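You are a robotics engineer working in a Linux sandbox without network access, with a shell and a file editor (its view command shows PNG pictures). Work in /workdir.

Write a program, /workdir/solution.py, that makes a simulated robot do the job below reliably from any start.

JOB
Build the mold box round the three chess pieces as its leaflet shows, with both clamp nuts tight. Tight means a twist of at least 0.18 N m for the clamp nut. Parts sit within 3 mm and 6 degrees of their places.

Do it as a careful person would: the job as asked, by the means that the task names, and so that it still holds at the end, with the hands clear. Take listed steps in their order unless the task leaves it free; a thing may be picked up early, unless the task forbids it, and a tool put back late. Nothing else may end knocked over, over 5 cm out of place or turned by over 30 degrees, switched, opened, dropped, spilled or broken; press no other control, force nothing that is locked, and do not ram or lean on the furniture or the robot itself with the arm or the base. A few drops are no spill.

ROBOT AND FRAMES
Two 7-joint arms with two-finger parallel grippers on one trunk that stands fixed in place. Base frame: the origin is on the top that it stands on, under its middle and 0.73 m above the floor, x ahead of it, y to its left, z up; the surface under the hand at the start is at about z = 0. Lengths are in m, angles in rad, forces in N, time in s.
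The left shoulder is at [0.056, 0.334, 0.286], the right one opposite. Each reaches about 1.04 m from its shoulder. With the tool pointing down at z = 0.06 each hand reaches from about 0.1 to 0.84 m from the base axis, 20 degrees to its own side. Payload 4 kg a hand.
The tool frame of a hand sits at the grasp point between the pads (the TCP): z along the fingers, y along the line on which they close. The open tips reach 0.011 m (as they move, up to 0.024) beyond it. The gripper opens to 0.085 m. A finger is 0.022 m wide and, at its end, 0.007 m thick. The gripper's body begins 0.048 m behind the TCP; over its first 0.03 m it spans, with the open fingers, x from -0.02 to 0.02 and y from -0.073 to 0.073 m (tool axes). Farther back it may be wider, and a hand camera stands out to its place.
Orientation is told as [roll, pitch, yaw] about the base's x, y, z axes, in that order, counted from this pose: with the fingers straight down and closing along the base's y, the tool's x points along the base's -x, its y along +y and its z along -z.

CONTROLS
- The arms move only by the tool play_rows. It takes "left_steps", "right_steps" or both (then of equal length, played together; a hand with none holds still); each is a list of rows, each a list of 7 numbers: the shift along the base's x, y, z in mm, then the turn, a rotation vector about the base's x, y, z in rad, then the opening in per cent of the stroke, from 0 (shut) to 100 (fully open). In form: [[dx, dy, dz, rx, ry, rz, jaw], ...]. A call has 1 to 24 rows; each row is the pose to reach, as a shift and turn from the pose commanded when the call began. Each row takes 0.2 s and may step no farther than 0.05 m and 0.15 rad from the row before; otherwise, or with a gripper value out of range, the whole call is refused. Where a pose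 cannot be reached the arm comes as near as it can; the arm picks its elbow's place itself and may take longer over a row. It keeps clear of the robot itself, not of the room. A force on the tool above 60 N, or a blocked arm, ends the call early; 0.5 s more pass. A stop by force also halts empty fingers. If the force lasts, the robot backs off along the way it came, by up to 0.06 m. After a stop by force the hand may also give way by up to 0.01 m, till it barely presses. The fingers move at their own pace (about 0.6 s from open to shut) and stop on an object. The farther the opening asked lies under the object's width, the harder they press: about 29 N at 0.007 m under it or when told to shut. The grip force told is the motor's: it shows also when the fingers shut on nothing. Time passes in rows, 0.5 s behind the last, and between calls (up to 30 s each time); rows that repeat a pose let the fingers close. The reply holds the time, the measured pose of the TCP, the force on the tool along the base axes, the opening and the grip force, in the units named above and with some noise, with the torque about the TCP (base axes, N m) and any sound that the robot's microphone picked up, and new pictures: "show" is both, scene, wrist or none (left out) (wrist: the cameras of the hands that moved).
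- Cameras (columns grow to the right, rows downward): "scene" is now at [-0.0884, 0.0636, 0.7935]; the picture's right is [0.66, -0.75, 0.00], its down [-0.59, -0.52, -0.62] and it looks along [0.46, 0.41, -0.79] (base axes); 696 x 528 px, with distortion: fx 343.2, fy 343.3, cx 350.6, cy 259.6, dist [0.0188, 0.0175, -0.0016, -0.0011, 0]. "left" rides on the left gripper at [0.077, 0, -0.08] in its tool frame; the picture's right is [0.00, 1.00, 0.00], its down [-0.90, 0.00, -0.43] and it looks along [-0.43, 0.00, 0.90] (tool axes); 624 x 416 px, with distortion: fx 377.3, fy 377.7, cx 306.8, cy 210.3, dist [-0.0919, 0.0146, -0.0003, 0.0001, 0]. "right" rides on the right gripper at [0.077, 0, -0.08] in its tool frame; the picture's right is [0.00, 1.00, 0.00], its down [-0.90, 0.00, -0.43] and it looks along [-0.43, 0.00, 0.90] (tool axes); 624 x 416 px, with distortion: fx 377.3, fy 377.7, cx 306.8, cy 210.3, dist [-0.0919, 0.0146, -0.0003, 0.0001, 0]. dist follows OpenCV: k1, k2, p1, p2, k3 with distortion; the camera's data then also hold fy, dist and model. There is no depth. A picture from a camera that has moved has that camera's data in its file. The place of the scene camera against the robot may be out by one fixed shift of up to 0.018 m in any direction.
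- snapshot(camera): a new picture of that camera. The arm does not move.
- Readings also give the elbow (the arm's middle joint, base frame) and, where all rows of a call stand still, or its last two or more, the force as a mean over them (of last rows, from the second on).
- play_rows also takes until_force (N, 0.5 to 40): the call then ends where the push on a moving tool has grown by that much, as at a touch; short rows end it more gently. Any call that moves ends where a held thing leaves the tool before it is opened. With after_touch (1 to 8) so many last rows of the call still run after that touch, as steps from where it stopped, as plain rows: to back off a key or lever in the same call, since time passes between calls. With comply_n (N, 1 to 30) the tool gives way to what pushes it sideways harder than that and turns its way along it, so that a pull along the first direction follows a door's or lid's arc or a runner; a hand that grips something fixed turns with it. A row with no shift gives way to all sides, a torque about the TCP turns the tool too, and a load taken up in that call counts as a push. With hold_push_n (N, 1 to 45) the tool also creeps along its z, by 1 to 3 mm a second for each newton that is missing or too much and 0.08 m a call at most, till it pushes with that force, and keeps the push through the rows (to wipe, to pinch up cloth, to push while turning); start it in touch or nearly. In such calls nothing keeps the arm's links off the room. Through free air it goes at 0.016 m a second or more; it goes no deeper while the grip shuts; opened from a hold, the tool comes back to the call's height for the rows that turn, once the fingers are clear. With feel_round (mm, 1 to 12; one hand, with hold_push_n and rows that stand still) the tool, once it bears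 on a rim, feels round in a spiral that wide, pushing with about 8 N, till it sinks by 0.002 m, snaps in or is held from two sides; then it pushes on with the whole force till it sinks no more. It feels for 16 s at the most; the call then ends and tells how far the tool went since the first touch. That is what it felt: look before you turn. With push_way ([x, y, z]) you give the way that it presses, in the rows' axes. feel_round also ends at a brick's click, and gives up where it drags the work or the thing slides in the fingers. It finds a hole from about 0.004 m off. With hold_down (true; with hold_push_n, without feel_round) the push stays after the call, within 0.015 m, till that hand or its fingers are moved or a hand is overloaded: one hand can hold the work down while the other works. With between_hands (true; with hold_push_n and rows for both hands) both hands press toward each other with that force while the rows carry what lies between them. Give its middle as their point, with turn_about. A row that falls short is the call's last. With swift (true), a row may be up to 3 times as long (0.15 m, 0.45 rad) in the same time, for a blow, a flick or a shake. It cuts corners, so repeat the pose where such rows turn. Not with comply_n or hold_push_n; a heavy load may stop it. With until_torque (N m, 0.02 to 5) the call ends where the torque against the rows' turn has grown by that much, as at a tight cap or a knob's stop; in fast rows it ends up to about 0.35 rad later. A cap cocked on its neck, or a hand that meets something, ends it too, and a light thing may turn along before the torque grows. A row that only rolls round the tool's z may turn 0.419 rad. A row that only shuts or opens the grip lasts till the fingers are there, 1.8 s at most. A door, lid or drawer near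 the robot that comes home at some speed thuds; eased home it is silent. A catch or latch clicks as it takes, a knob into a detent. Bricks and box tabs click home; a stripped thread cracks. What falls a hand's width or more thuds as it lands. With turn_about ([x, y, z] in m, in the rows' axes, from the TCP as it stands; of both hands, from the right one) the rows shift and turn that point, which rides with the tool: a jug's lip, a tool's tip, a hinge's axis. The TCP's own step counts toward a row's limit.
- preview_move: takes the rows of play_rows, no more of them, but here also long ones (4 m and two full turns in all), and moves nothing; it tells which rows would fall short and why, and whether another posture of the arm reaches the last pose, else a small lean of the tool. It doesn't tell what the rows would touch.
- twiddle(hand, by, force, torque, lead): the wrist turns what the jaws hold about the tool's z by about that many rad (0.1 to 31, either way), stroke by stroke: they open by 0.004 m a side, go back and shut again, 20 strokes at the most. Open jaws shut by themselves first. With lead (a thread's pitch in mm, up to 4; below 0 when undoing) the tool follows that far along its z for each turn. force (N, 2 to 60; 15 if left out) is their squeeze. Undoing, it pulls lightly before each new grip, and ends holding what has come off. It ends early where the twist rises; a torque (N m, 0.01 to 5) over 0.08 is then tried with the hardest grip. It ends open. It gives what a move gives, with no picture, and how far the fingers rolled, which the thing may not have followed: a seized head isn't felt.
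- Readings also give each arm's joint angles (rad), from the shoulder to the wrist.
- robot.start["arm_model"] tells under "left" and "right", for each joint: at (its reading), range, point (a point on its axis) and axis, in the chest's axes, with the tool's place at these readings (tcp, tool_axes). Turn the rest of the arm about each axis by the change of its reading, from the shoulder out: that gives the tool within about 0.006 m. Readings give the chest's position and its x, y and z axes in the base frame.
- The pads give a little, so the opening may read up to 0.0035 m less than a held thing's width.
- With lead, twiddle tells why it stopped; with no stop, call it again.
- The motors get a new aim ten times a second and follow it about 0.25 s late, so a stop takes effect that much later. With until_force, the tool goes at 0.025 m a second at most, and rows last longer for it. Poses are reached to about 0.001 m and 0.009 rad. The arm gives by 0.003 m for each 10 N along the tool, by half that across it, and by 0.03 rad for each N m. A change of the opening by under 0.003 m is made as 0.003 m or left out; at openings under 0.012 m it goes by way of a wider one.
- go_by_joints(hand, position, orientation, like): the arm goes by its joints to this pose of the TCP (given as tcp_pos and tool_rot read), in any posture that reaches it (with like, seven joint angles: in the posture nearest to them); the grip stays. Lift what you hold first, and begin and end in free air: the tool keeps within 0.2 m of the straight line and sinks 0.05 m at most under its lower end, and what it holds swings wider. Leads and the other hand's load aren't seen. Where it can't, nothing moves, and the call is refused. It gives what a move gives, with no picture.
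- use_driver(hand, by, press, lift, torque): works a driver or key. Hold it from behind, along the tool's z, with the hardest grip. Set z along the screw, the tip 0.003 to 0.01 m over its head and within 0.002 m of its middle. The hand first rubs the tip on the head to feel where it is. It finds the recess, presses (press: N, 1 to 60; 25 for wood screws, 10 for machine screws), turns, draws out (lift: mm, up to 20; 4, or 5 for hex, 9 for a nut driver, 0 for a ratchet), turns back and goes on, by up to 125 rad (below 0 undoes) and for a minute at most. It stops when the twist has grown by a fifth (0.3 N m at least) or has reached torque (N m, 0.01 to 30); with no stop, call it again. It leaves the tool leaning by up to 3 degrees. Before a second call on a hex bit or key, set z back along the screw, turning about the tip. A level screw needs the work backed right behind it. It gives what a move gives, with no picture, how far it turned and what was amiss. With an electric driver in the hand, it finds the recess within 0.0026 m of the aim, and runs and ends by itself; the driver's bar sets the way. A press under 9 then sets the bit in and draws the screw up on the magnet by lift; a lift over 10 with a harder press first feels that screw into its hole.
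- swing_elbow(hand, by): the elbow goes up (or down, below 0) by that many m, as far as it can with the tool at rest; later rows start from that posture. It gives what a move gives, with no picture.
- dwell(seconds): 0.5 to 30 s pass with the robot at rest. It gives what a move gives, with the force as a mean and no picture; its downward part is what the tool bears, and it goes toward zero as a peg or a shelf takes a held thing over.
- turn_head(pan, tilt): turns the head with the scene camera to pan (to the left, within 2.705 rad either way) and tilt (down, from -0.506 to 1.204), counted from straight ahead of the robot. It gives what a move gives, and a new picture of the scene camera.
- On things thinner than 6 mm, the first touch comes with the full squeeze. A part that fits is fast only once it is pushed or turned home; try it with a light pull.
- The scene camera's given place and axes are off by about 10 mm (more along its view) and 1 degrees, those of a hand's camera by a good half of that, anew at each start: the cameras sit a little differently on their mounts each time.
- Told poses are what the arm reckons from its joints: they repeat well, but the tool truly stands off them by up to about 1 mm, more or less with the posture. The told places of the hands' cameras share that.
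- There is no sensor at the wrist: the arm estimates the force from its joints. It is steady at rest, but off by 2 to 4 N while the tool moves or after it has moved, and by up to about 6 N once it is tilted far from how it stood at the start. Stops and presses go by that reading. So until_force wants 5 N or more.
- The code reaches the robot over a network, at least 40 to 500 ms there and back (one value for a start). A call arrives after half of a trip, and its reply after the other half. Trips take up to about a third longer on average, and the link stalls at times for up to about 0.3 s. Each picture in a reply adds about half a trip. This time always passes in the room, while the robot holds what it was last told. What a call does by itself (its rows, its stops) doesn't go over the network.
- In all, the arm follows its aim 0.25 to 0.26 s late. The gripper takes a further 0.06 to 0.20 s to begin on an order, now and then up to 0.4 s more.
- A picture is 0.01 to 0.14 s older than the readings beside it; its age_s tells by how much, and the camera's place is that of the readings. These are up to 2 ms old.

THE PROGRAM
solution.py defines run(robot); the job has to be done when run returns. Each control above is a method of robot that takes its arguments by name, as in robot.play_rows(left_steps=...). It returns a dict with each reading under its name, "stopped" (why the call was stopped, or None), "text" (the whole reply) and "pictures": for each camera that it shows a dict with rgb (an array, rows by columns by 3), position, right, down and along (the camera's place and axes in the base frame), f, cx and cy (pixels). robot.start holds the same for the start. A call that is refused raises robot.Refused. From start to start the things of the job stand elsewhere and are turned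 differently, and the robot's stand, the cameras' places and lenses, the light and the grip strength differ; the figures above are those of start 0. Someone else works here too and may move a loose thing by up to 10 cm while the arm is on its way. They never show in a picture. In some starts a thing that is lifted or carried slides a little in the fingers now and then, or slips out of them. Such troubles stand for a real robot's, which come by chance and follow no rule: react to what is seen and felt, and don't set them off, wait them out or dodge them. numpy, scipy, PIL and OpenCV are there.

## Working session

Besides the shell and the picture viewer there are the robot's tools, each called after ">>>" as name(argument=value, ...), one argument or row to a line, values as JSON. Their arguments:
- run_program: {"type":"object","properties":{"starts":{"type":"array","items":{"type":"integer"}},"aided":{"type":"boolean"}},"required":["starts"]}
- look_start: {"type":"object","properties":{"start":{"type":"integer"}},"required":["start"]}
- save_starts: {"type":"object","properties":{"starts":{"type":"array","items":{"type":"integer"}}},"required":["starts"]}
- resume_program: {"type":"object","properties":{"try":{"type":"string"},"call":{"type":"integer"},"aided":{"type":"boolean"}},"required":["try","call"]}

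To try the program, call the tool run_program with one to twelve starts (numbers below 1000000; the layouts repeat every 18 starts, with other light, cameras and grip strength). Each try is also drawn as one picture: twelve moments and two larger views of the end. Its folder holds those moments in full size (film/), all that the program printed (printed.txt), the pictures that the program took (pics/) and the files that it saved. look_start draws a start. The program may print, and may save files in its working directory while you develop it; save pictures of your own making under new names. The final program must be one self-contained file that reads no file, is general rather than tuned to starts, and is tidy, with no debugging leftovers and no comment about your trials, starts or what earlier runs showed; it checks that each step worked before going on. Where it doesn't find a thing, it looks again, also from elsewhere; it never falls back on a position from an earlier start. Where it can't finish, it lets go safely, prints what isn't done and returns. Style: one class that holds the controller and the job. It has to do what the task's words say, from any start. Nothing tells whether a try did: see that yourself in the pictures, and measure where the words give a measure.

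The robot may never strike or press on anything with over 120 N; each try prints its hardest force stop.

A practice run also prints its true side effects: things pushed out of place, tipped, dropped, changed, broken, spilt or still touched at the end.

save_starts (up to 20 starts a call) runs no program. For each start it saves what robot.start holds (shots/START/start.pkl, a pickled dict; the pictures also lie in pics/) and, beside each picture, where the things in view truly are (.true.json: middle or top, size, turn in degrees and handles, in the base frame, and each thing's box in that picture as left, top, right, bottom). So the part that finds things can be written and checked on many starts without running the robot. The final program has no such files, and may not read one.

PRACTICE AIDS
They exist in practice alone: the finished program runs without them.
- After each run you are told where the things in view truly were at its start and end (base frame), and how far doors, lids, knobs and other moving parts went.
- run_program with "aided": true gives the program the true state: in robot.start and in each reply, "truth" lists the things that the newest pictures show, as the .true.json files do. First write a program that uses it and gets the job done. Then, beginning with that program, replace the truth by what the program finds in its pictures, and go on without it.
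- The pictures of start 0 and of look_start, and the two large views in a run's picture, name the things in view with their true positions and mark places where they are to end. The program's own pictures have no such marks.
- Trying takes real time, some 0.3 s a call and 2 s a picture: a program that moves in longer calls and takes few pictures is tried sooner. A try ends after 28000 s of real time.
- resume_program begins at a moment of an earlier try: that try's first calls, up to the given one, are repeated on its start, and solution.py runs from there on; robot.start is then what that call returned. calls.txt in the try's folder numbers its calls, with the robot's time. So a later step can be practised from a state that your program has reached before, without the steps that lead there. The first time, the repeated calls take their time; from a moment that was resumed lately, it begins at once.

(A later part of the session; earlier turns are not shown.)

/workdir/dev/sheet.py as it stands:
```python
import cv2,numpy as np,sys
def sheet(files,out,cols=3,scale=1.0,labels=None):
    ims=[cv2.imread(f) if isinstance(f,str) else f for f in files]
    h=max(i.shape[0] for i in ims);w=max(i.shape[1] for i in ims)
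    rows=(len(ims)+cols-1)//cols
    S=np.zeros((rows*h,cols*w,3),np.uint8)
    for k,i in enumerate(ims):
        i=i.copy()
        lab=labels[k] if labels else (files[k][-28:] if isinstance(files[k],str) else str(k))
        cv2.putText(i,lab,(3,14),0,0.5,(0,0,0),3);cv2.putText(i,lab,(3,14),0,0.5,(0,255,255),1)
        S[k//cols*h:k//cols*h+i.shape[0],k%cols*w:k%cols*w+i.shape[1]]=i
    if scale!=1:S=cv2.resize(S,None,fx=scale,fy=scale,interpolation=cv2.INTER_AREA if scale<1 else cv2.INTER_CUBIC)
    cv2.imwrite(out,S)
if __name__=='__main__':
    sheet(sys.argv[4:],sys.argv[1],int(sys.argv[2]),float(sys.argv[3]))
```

View /workdir/v/a.png

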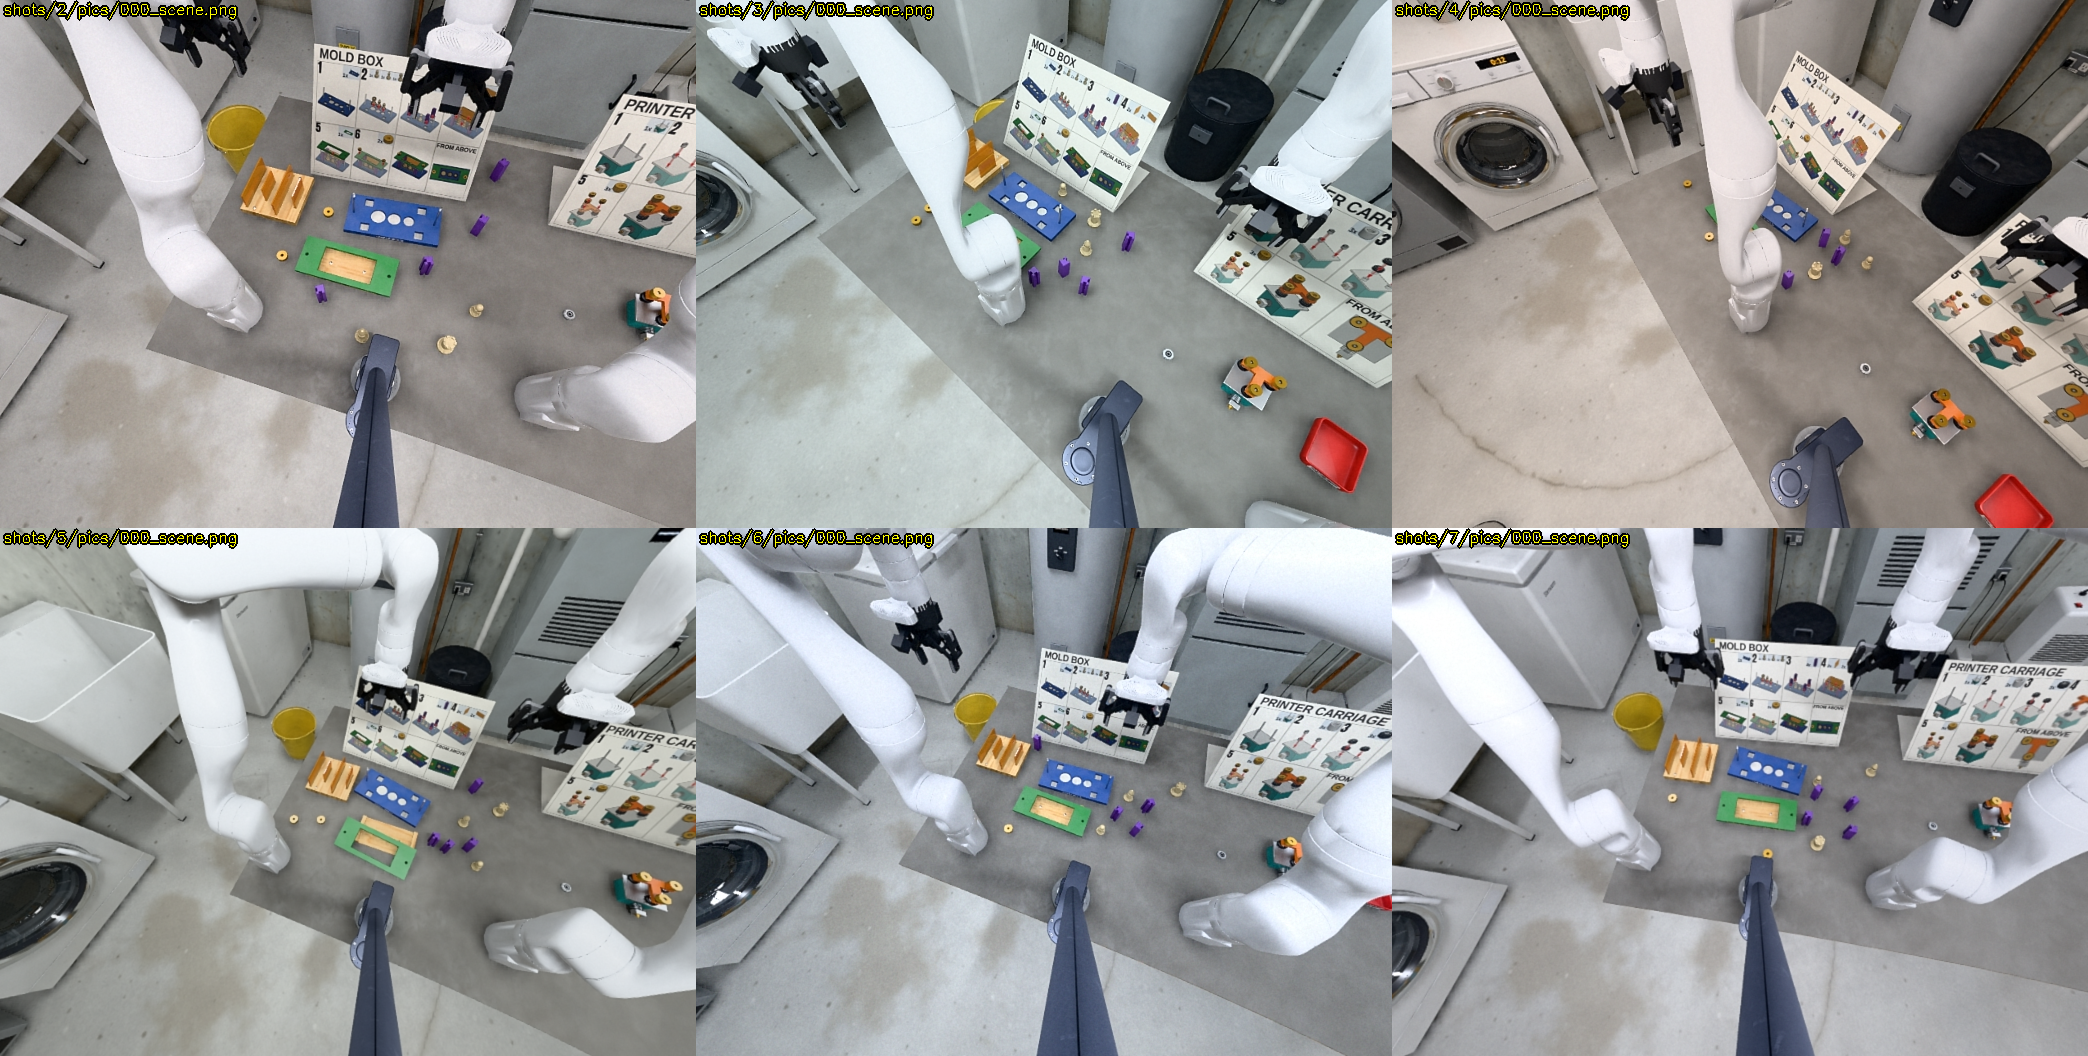

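View /workdir/v/b.png

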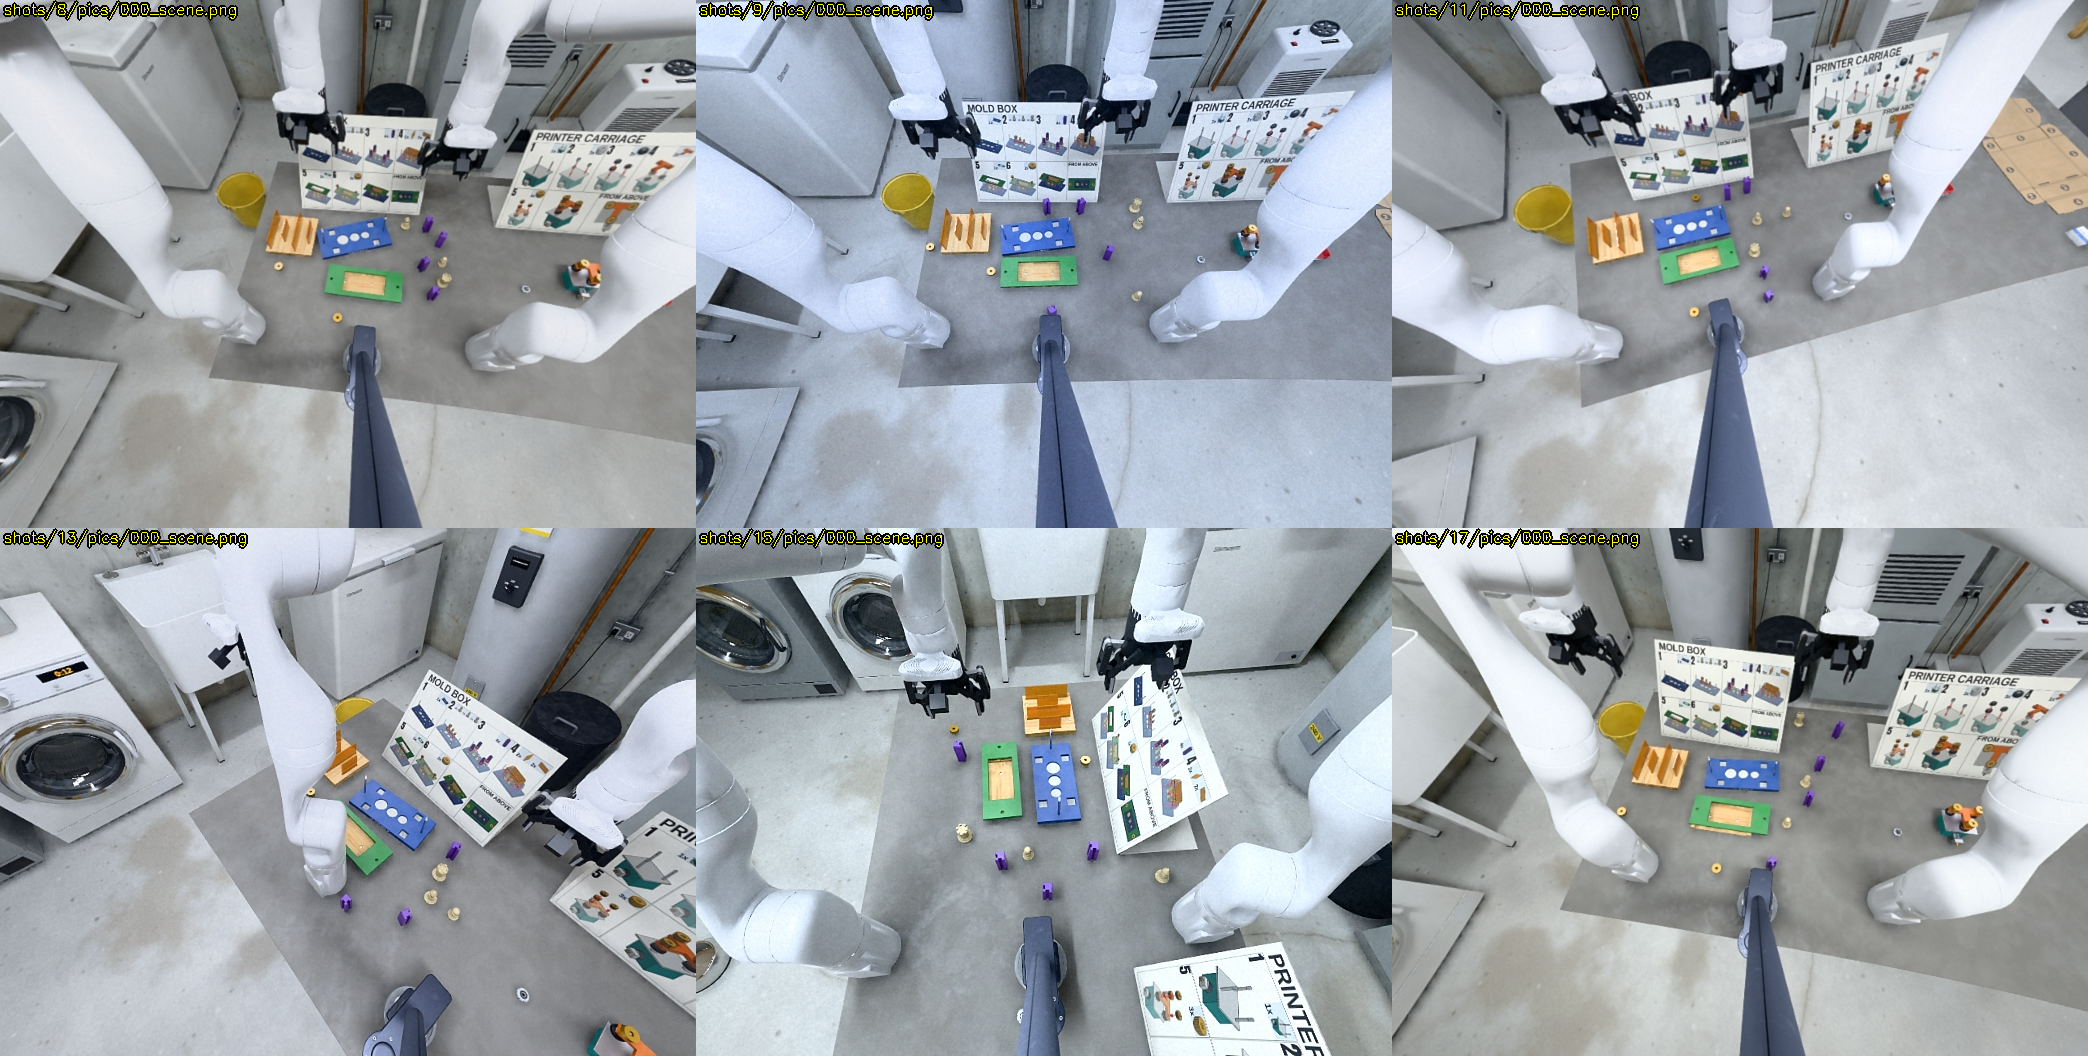

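View /workdir/v/c.png

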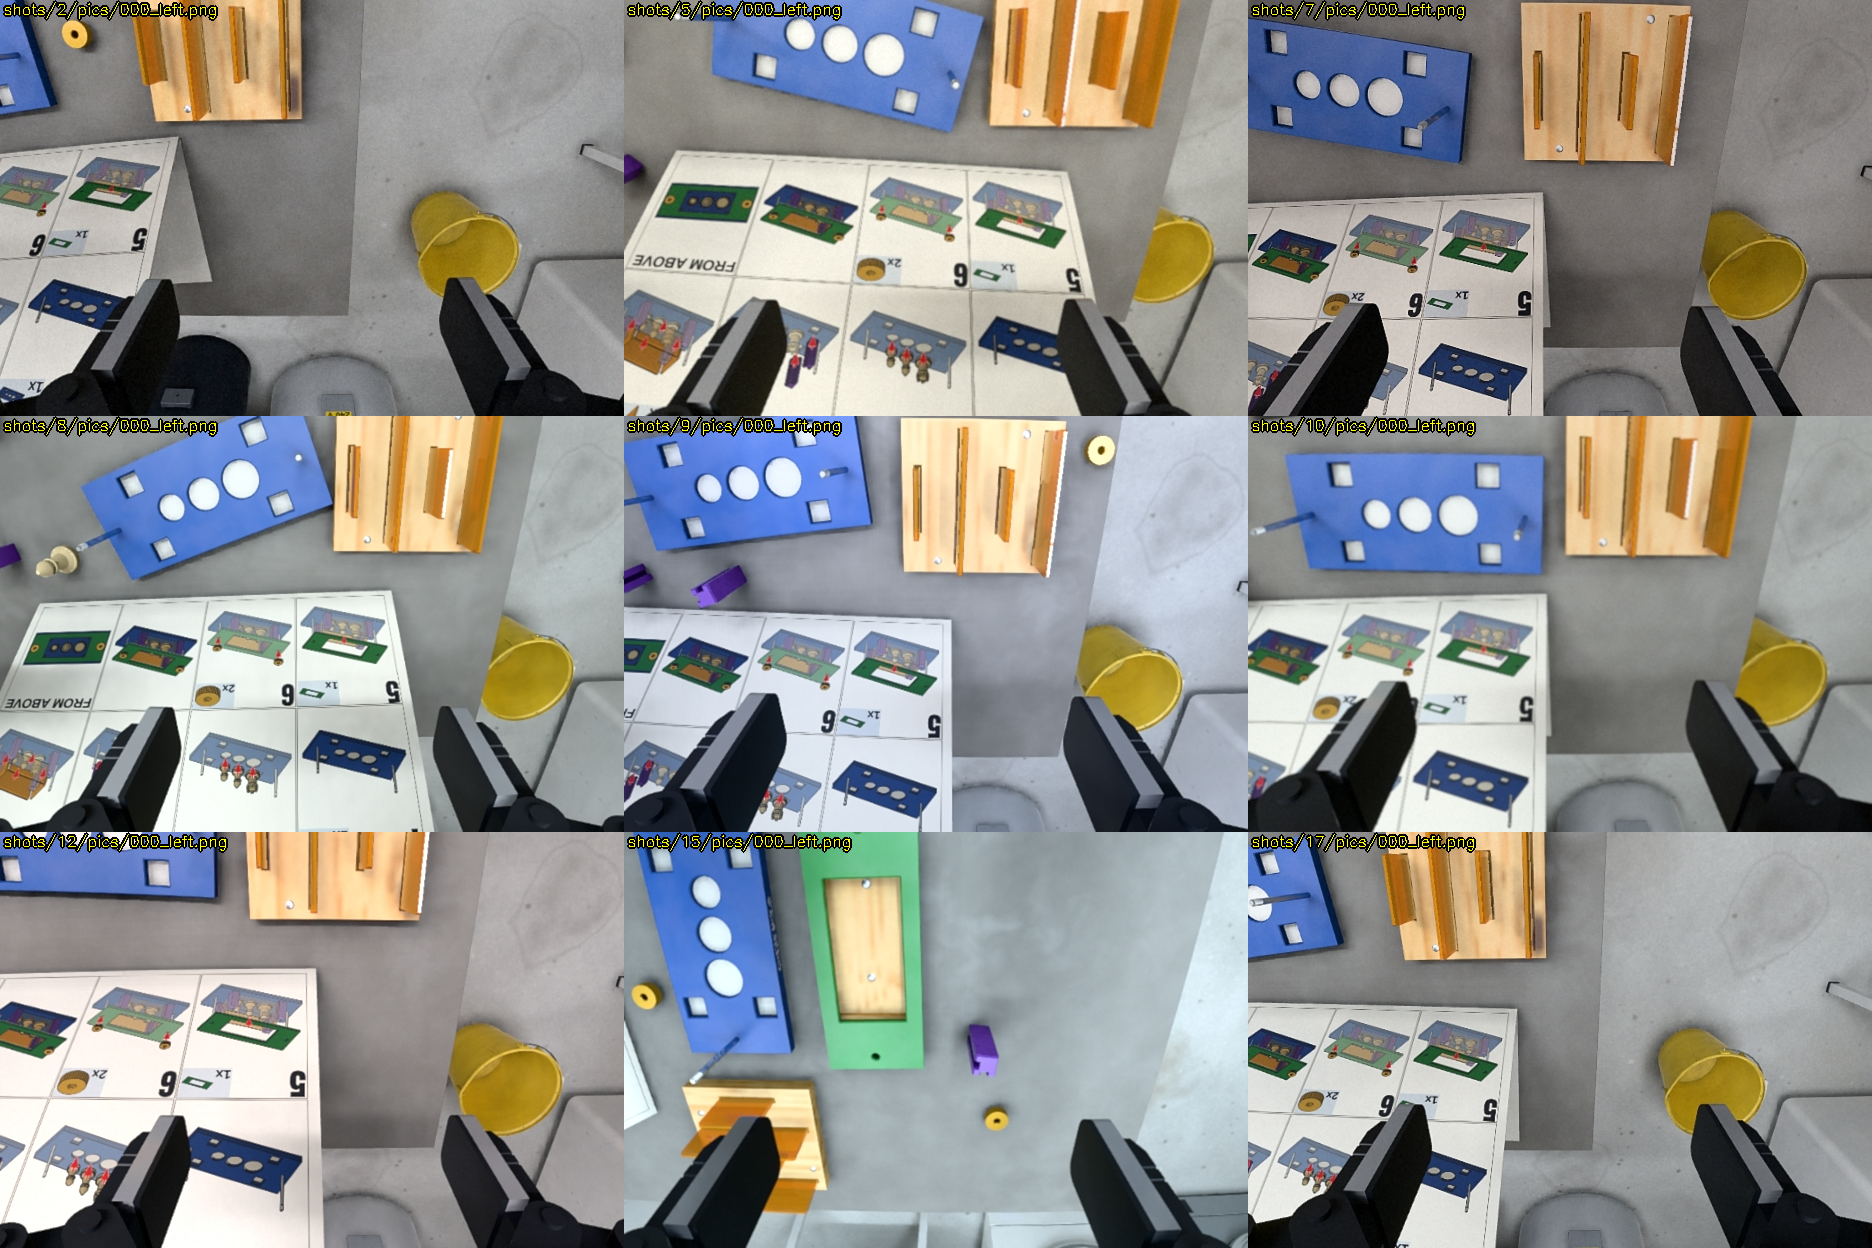

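```bash
cd /workdir; python3 - <<'E'
import json
for s in [7,5,15,0]:
    j=json.load(open(f'shots/{s}/pics/000_scene.true.json'))
    print(j.keys())
    for t in j['things']:
        if t['name'] in('leaflet','top frame'): print(t)
E
cat > dev/lib0.py <<'E'
import numpy as np, cv2, pickle, json
from scipy.spatial.transform import Rotation as Rot
R0=np.diag([-1.,1,-1])
def rpy(r,p,y): return Rot.from_euler('xyz',[r,p,y]).as_matrix()@R0
class X:
    def __init__(s,robot):
        s.r=robot; s.last=robot.start; s.n=0
        s.cmd={h:s.pose(h) for h in('left','right')}
        s.jaw={'left':100,'right':100}
    def pose(s,h):
        return np.array(s.last[h+'_tcp_pos'],float), rpy(*s.last[h+'_tool_rot'])
    def move(s,h,p=None,R=None,jaw=None,step=0.04,rstep=0.13,show=None,hold=0,**kw):
        p0,Rc=s.cmd[h]
        p=p0 if p is None else np.array(p,float); R=Rc if R is None else R
        if jaw is not None: s.jaw[h]=jaw
        rv=Rot.from_matrix(R@Rc.T).as_rotvec()
        n=int(max(1,np.ceil(np.linalg.norm(p-p0)/step),np.ceil(np.linalg.norm(rv)/rstep)))
        done=0
        while done<n:
            k=min(n-done,24-hold)
            rows=[list((p-p0)*1000*i/n)+list(rv*i/n)+[s.jaw[h]] for i in range(1,k+1)]
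            done+=k
            if done==n: rows+=[rows[-1]]*hold
            a=dict(kw); a[h+'_steps']=[[float(v) for v in r] for r in rows]
            if show and done==n: a['show']=show
            s.last=s.r.play_rows(**a)
            if s.last['stopped']:
                print('STOP',s.last['text']); s.cmd[h]=s.pose(h); return s.last
        s.cmd[h]=(p,R)
        q,Q=s.pose(h)
        print(h,'at',q,'err mm',np.round((q-p)*1000,1),'rot',np.round(Rot.from_matrix(Q@R.T).as_rotvec(),3),'J',s.last[h+'_joint angles'],'w',s.last[h+'_gripper_width'],'F',s.last[h+'_ft_force'])
        return s.last
    def aim(s,h,target,dist,yaw=0,pitch=0,roll=0,v=0.0):
        R=Rot.from_euler('z',yaw).as_matrix()@rpy(roll,pitch,0)
        al=R@np.array([-0.43,0,0.903]); dn=R@np.array([-0.903,0,-0.43])
        c=np.array(target)-dist*(al+v*dn)
        p=c-R@np.array([0.077,0,-0.08])
        return s.move(h,p,R,show='wrist',hold=1)
    def truth(s,name):
        return [t for t in s.r.start['truth'] if t['name']==name]
E
cat dev/lib0.py > solution.py; cat >> solution.py <<'E'
def run(robot):
    print(type(robot.start['truth']), str(robot.start['truth'])[:600])
    x=X(robot)
    x.move('right',[0.35,-0.45,0.35])
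    L=np.array([0.593,0.002,0.11])
    for dy in (0.1,0.0,-0.1):
        x.aim('left',L+[0.03,dy,0.05],0.24,pitch=-0.45,v=-0.1)
        x.aim('left',L+[-0.03,dy,-0.04],0.26,pitch=-0.25,v=-0.1)
    print(x.last['text'])
    B=np.array([0.378,0.015,0.012])
    x.move('left',[0.35,0.015,0.25],rpy(0,0,0))
    x.aim('left',B,0.28,pitch=0.44,v=-0.1)
    x.aim('left',B+[0,0.05,0],0.23,pitch=0.0,v=-0.1)
    x.aim('left',B+[0,-0.05,0],0.23,pitch=0.0,v=-0.1)
    x.aim('left',[0.23,0.03,0.02],0.26,pitch=0.0,v=-0.1)
    x.aim('left',[0.375,0.26,0.03],0.24,pitch=0.0,v=-0.1)
    x.aim('left',[0.375,0.26,0.03],0.24,pitch=0.0,yaw=1.0,v=-0.1)
    x.aim('left',[0.235,0.293,0.01],0.17,pitch=0.0,yaw=1.0,v=-0.1)
    x.move('left',[0.35,0.4,0.3],rpy(0,0,0))
    x.move('right',[0.35,-0.2,0.25])
    x.aim('right',[0.305,-0.14,0.05],0.17,pitch=0.0,v=-0.1)
    x.aim('right',[0.305,-0.14,0.05],0.18,pitch=0.44,v=-0.1)
    x.aim('right',[0.356,-0.145,0.03],0.2,pitch=-0.5,v=-0.1)
    x.aim('right',[0.418,-0.313,0.03],0.2,pitch=-0.5,v=-0.1)
    x.aim('right',[0.155,-0.151,0.03],0.2,pitch=0,roll=0.7,v=-0.1)
E
```

```text
dict_keys(['time_s', 'things'])
{'name': 'top frame', 'centre': [0.23, 0.03, 0.016], 'size': [0.232, 0.096, 0.008], 'yaw': -90.0, 'tilt': 0, 'foot_top_z': [0.012, 0.02], 'box': [324, 263, 406, 304]}
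{'name': 'leaflet', 'centre': [0.593, 0.002, 0.133], 'size': [0.42, 0.193, 0.265], 'yaw': -88.0, 'tilt': 0, 'foot_top_z': [0.0, 0.265], 'box': [323, 110, 469, 219]}
dict_keys(['time_s', 'things'])
{'name': 'top frame', 'centre': [0.184, 0.054, 0.016], 'size': [0.232, 0.096, 0.008], 'yaw': -97.0, 'tilt': 11, 'foot_top_z': [0.0, 0.032], 'box': [334, 288, 417, 352]}
{'name': 'leaflet', 'centre': [0.582, 0.063, 0.133], 'size': [0.42, 0.193, 0.265], 'yaw': -94.0, 'tilt': 0, 'foot_top_z': [0.0, 0.265], 'box': [342, 136, 496, 262]}
dict_keys(['time_s', 'things'])
{'name': 'top frame', 'centre': [0.447, 0.07, 0.016], 'size': [0.232, 0.096, 0.008], 'yaw': -179.0, 'tilt': 0, 'foot_top_z': [0.012, 0.02], 'box': [285, 213, 326, 292]}
{'name': 'leaflet', 'centre': [0.424, -0.295, 0.133], 'size': [0.42, 0.193, 0.265], 'yaw': 179.0, 'tilt': 0, 'foot_top_z': [0.0, 0.265], 'box': [395, 120, 533, 327]}
dict_keys(['time_s', 'things'])
{'name': 'top frame', 'centre': [0.224, 0.354, 0.016], 'size': [0.232, 0.096, 0.008], 'yaw': -85.0, 'tilt': 4, 'foot_top_z': [0.003, 0.029], 'box': [321, 289, 400, 362]}
```

>>> run_program(
  starts=[7],
  aided=true,
)

```text
start 7: the program ran to its end; ended at 43 s after 22 calls; force stops 0; side effects: none; picture: runs/003_start7/film.png
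truly, at the start (base frame, m): mold base middle [0.378, 0.015, 0.049], turned -100.0 degrees; resin rook middle [0.155, -0.151, 0.025], turned 108.0 degrees; resin bishop middle [0.418, -0.313, 0.028], turned 27.0 degrees; resin pawn middle [0.356, -0.145, 0.022], turned 154.0 degrees; corner post middle [0.305, -0.14, 0.035], turned -131.0 degrees; corner post middle [0.195, -0.235, 0.035], turned -8.0 degrees; corner post middle [0.218, -0.114, 0.035], turned 91.0 degrees; corner post middle [0.282, -0.24, 0.035], turned 35.0 degrees; long wall middle [0.375, 0.325, 0.035], turned 0.0 degrees; long wall middle [0.375, 0.245, 0.035], turned 0.0 degrees; short wall middle [0.375, 0.285, 0.035], turned 0.0 degrees; short wall middle [0.375, 0.205, 0.035], turned 0.0 degrees; top frame middle [0.23, 0.03, 0.016], turned -90.0 degrees; clamp nut middle [0.106, -0.015, 0.007], turned -118.0 degrees; clamp nut middle [0.235, 0.293, 0.007], turned 151.0 degrees; leaflet middle [0.593, 0.002, 0.133], turned -88.0 degrees
truly, at the end (base frame, m): mold base middle [0.378, 0.015, 0.049], turned -100.0 degrees; resin rook middle [0.155, -0.151, 0.025], turned 108.0 degrees; resin bishop middle [0.418, -0.313, 0.028], turned 27.0 degrees; resin pawn middle [0.356, -0.145, 0.022], turned 154.0 degrees; corner post middle [0.305, -0.14, 0.035], turned -131.0 degrees; corner post middle [0.195, -0.235, 0.035], turned -8.0 degrees; corner post middle [0.218, -0.114, 0.035], turned 91.0 degrees; corner post middle [0.282, -0.24, 0.035], turned 35.0 degrees; long wall middle [0.375, 0.325, 0.035], turned 0.0 degrees; long wall middle [0.375, 0.245, 0.035], turned 0.0 degrees; short wall middle [0.375, 0.285, 0.035], turned 0.0 degrees; short wall middle [0.375, 0.205, 0.035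], turned 0.0 degrees; top frame middle [0.23, 0.03, 0.016], turned -90.0 degrees; clamp nut middle [0.106, -0.015, 0.007], turned -118.0 degrees; clamp nut middle [0.235, 0.293, 0.007], turned 151.0 degrees; leaflet middle [0.593, 0.002, 0.133], turned -88.0 degrees
, tilt: [0.155, 1.101]
left at [0.3495 0.0156 0.2505] err mm [-0.5  0.6  0.5] rot [-0.005 -0.004  0.002] J [0.072, 0.644, -1.262, 1.62, 0.63, 1.342, 1.719] w 0.0852 F [1.4, 0.0, -0.5]
left at [0.4405 0.015  0.1863] err mm [ 0.1  0.  -0.7] rot [ 0.     0.001 -0.002] J [0.129, 1.079, -1.152, 1.079, 0.555, 1.693, 2.068] w 0.0852 F [0.2, 0.3, -1.0]
left at [0.3771 0.0651 0.1493] err mm [ 0.2  0.1 -0.3] rot [ 0.    -0.002  0.002] J [-0.024, 0.756, -1.168, 1.834, 0.787, 1.103, 1.702] w 0.0852 F [0.5, -0.8, 0.8]
left at [ 0.3766 -0.0352  0.1491] err mm [-0.3 -0.2 -0.5] rot [0. 0. 0.] J [0.26, 0.845, -1.082, 1.592, 0.789, 1.197, 1.634] w 0.0852 F [0.2, -0.3, -0.6]
left at [0.2187 0.0309 0.1857] err mm [ 0.   0.9 -0.3] rot [-0.002 -0.002  0.002] J [0.183, 0.553, -1.283, 2.005, 0.62, 1.054, 1.384] w 0.0852 F [0.9, 0.7, -0.8]
left at [0.3706 0.2605 0.1768] err mm [ 0.1  0.5 -0.2] rot [-0.002 -0.     0.002] J [-0.754, 0.696, -1.492, 2.075, 0.78, 1.141, 2.037] w 0.0852 F [0.1, 0.6, -0.6]
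left at [0.3728 0.2568 0.1771] err mm [0.2 0.6 0.1] rot [-0.001  0.003  0.004] J [-0.67, 0.487, -1.218, 2.066, 0.557, 0.976, 1.295] w 0.0852 F [-0.9, 1.9, 0.5]
left at [0.2587 0.3043 0.0999] err mm [13.3 -4.9  9.1] rot [-0.001  0.003  0.004] J [-0.859, 0.565, -1.346, 2.525, 0.925, 0.71, 0.902] w 0.0852 F [0.2, -0.1, -1.0]
left at [0.3631 0.3949 0.3086] err mm [13.1 -5.1  8.6] rot [-0.002  0.    -0.003] J [-1.19, 0.878, -2.023, 1.812, 0.778, 1.745, 2.283] w 0.0852 F [0.6, 0.5, -1.6]
right at [ 0.3501 -0.2004  0.2495] err mm [ 0.1 -0.4 -0.5] rot [ 0.001 -0.     0.   ] J [-0.654, 0.36, -1.37, 1.934, 0.384, 1.161, 2.278] w 0.0852 F [0.8, 0.5, -0.1]
right at [ 0.3243 -0.1397  0.1306] err mm [ 0.   0.3 -0.2] rot [-0.    -0.002 -0.002] J [-0.134, 0.534, -1.035, 2.133, 0.641, 0.824, 1.838] w 0.0852 F [-0.9, -1.5, 0.1]
right at [ 0.3581 -0.1399  0.1245] err mm [ 0.3  0.1 -0.4] rot [ 0.002 -0.    -0.003] J [-0.176, 0.901, -1.03, 1.702, 0.456, 1.283, 2.157] w 0.0852 F [2.4, 0.8, -1.0]
right at [ 0.3117 -0.1445  0.1302] err mm [0.1 0.5 0. ] rot [ 0.004 -0.001 -0.   ] J [0.492, 0.312, -0.684, 2.519, 1.403, 0.654, 0.731] w 0.0852 F [-0.5, -0.3, -1.0]
right at [ 0.3167 -0.1574  0.1301] err mm [-5.690e+01  1.556e+02 -1.000e-01] rot [-0.004  0.001  0.002] J [0.068, 0.586, -1.3, 2.529, 1.452, 1.047, 0.663] w 0.0852 F [-1.0, 0.6, -1.8]
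right at [ 0.3075 -0.1507  0.1304] err mm [143.4  70.6  16.9] rot [-0.661 -0.447 -0.167] J [0.017, 0.738, -1.497, 2.527, 1.428, 1.223, 0.625] w 0.0852 F [-1.3, 0.9, -1.8]
```

```bash
cd /workdir; ls runs/003_start7 runs/003_start7/pics | head -70; cat runs/003_start7/calls.txt | cut -c1-250| tail -8; head -c 2500 runs/003_start7/printed.txt
```

```text
runs/003_start7:
calls.txt
film
film.png
pics
printed.txt
solution.py

runs/003_start7/pics:
000_left.json
000_left.png
000_right.json
000_right.png
000_scene.json
000_scene.png
002_left.json
002_left.png
004_left.json
004_left.png
005_left.json
005_left.png
006_left.json
006_left.png
007_left.json
007_left.png
009_left.json
009_left.png
011_left.json
011_left.png
012_left.json
012_left.png
014_left.json
014_left.png
015_left.json
015_left.png
016_left.json
016_left.png
018_left.json
018_left.png
019_left.json
019_left.png
023_right.json
023_right.png
025_right.json
025_right.png
026_right.json
026_right.png
027_right.json
027_right.png
029_right.json
029_right.png
15 27.6 s play_rows
16 30.0 s play_rows
17 32.7 s play_rows
18 35.1 s play_rows
19 36.7 s play_rows
20 39.6 s play_rows
21 41.4 s play_rows
22 42.5 s play_rows
<class 'list'> [{'name': 'mold base', 'centre': [0.378, 0.015, 0.049], 'size': [0.236, 0.108, 0.097], 'yaw': -100.0, 'tilt': 0, 'foot_top_z': [0.0, 0.097]}, {'name': 'resin rook', 'centre': [0.155, -0.151, 0.025], 'size': [0.036, 0.036, 0.049], 'yaw': 108.0, 'tilt': 0, 'foot_top_z': [0.0, 0.049]}, {'name': 'resin bishop', 'centre': [0.418, -0.313, 0.028], 'size': [0.031, 0.031, 0.055], 'yaw': 27.0, 'tilt': 0, 'foot_top_z': [0.0, 0.055]}, {'name': 'resin pawn', 'centre': [0.356, -0.145, 0.022], 'size': [0.026, 0.026, 0.045], 'yaw': 154.0, 'tilt': 0, 'foot_top_z': [0.0, 0.045]}, {'name': 'corner post', 'centre
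right at [ 0.3505 -0.4487  0.3499] err mm [ 0.5  1.3 -0.1] rot [0. 0. 0.] J [-1.6, 0.457, -1.742, 1.688, 0.45, 1.539, 2.964] w 0.0852 F [0.6, 0.9, -1.6]
left at [0.5552 0.1017 0.2904] err mm [ 0.2 -0.3 -0. ] rot [ 0.    -0.002  0.   ] J [-0.145, 0.564, -1.133, 1.599, 0.96, 1.126, 1.927] w 0.0852 F [-0.5, 1.5, -0.6]
left at [0.5109 0.1016 0.2281] err mm [-0.1 -0.4  0.1] rot [-0.001 -0.001  0.003] J [-0.145, 0.663, -1.15, 1.642, 0.88, 1.161, 1.922] w 0.0852 F [1.0, 0.9, 0.2]
left at [0.5547 0.0022 0.29  ] err mm [-0.3  0.2 -0.4] rot [-0.004 -0.     0.   ] J [0.171, 0.667, -1.033, 1.393, 1.011, 1.253, 1.827] w 0.0852 F [-0.5, 1.3, -0.3]
left at [0.5106 0.0023 0.2278] err mm [-0.4  0.3 -0.2] rot [-0.002  0.001  0.002] J [0.15, 0.757, -1.07, 1.435, 0.916, 1.269, 1.82] w 0.0852 F [0.6, -0.5, 0.8]
left at [ 0.5545 -0.0976  0.2903] err mm [-0.5  0.4 -0.1] rot [-0.002 -0.     0.001] J [0.463, 0.801, -0.942, 1.091, 1.058, 1.391, 1.824] w 0.0852 F [1.2, 1.6, -0.3]
left at [ 0.5106 -0.0975  0.2277] err mm [-0.4  0.5 -0.3] rot [ 0.    -0.001  0.   ] J [0.422, 0.881, -1.005, 1.14, 0.96, 1.398, 1.803] w 0.0852 F [0.0, 0.4, -0.2]
t: 12.4
left_tcp_pos: [0.5106, -0.0975, 0.2277]
left_tool_rot: [0.0, -0.251, 0.0]
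left_ft_force: [0.0, 0.4, -0.2]
left_moment: [0.04, -0.21, -0.17]
left_gripper_width: 0.0852
left_grip_force: 0.1
left_joint angles: [0.422, 0.881, -1.005, 1.14, 0.96, 1.398, 1.803]
left_elbow: [0.3561, 0.2061, 0.5581]
right_tcp_pos: [0.3504, -0.4488, 0.3499]
right_tool_rot: [0.0, -0.002, -0.002]
right_ft_force: [0.5, 0.6, -1.6]
right_moment: [0.01, 0.07, 0.18]
right_gripper_width: 0.0852
right_grip_force: 0.0
right_joint angles: [-1.6, 0.459, -1.744, 1.688, 0.45, 1.539, 2.964]
right_elbow: [0.042, -0.5098, 0.6659]
left joints allow a turn about the tool's z of: [1.396, -5.934]
chest position: [-0.0001, -0.0, 0.2859]
chest axes: [[1.0, 0.0, 0.0], [0.0, 1.0, 0.0]
```

```bash
cd /workdir; python3 - <<'E'
import sys; sys.path.insert(0,'dev')
from sheet import *
P='runs/003_start7/pics/'
ims=[cv2.imread(P+f'{n:03d}_left.png')[::-1,::-1][100:] for n in (2,6,4,7)]
ims=[cv2.imread(P+f'{n:03d}_left.png')[::-1,::-1] for n in (2,7,4,9)]
sheet(ims,'v/a.png',2,1.6)
sheet([P+f'{n:03d}_left.png' for n in (11,12,15,16,18,19)],'v/b.png',3,1.0)
sheet([P+f'{n:03d}_right.png' for n in (23,25,26,27)],'v/c.png',2,1.3)
E
```

```text
(no output)
```

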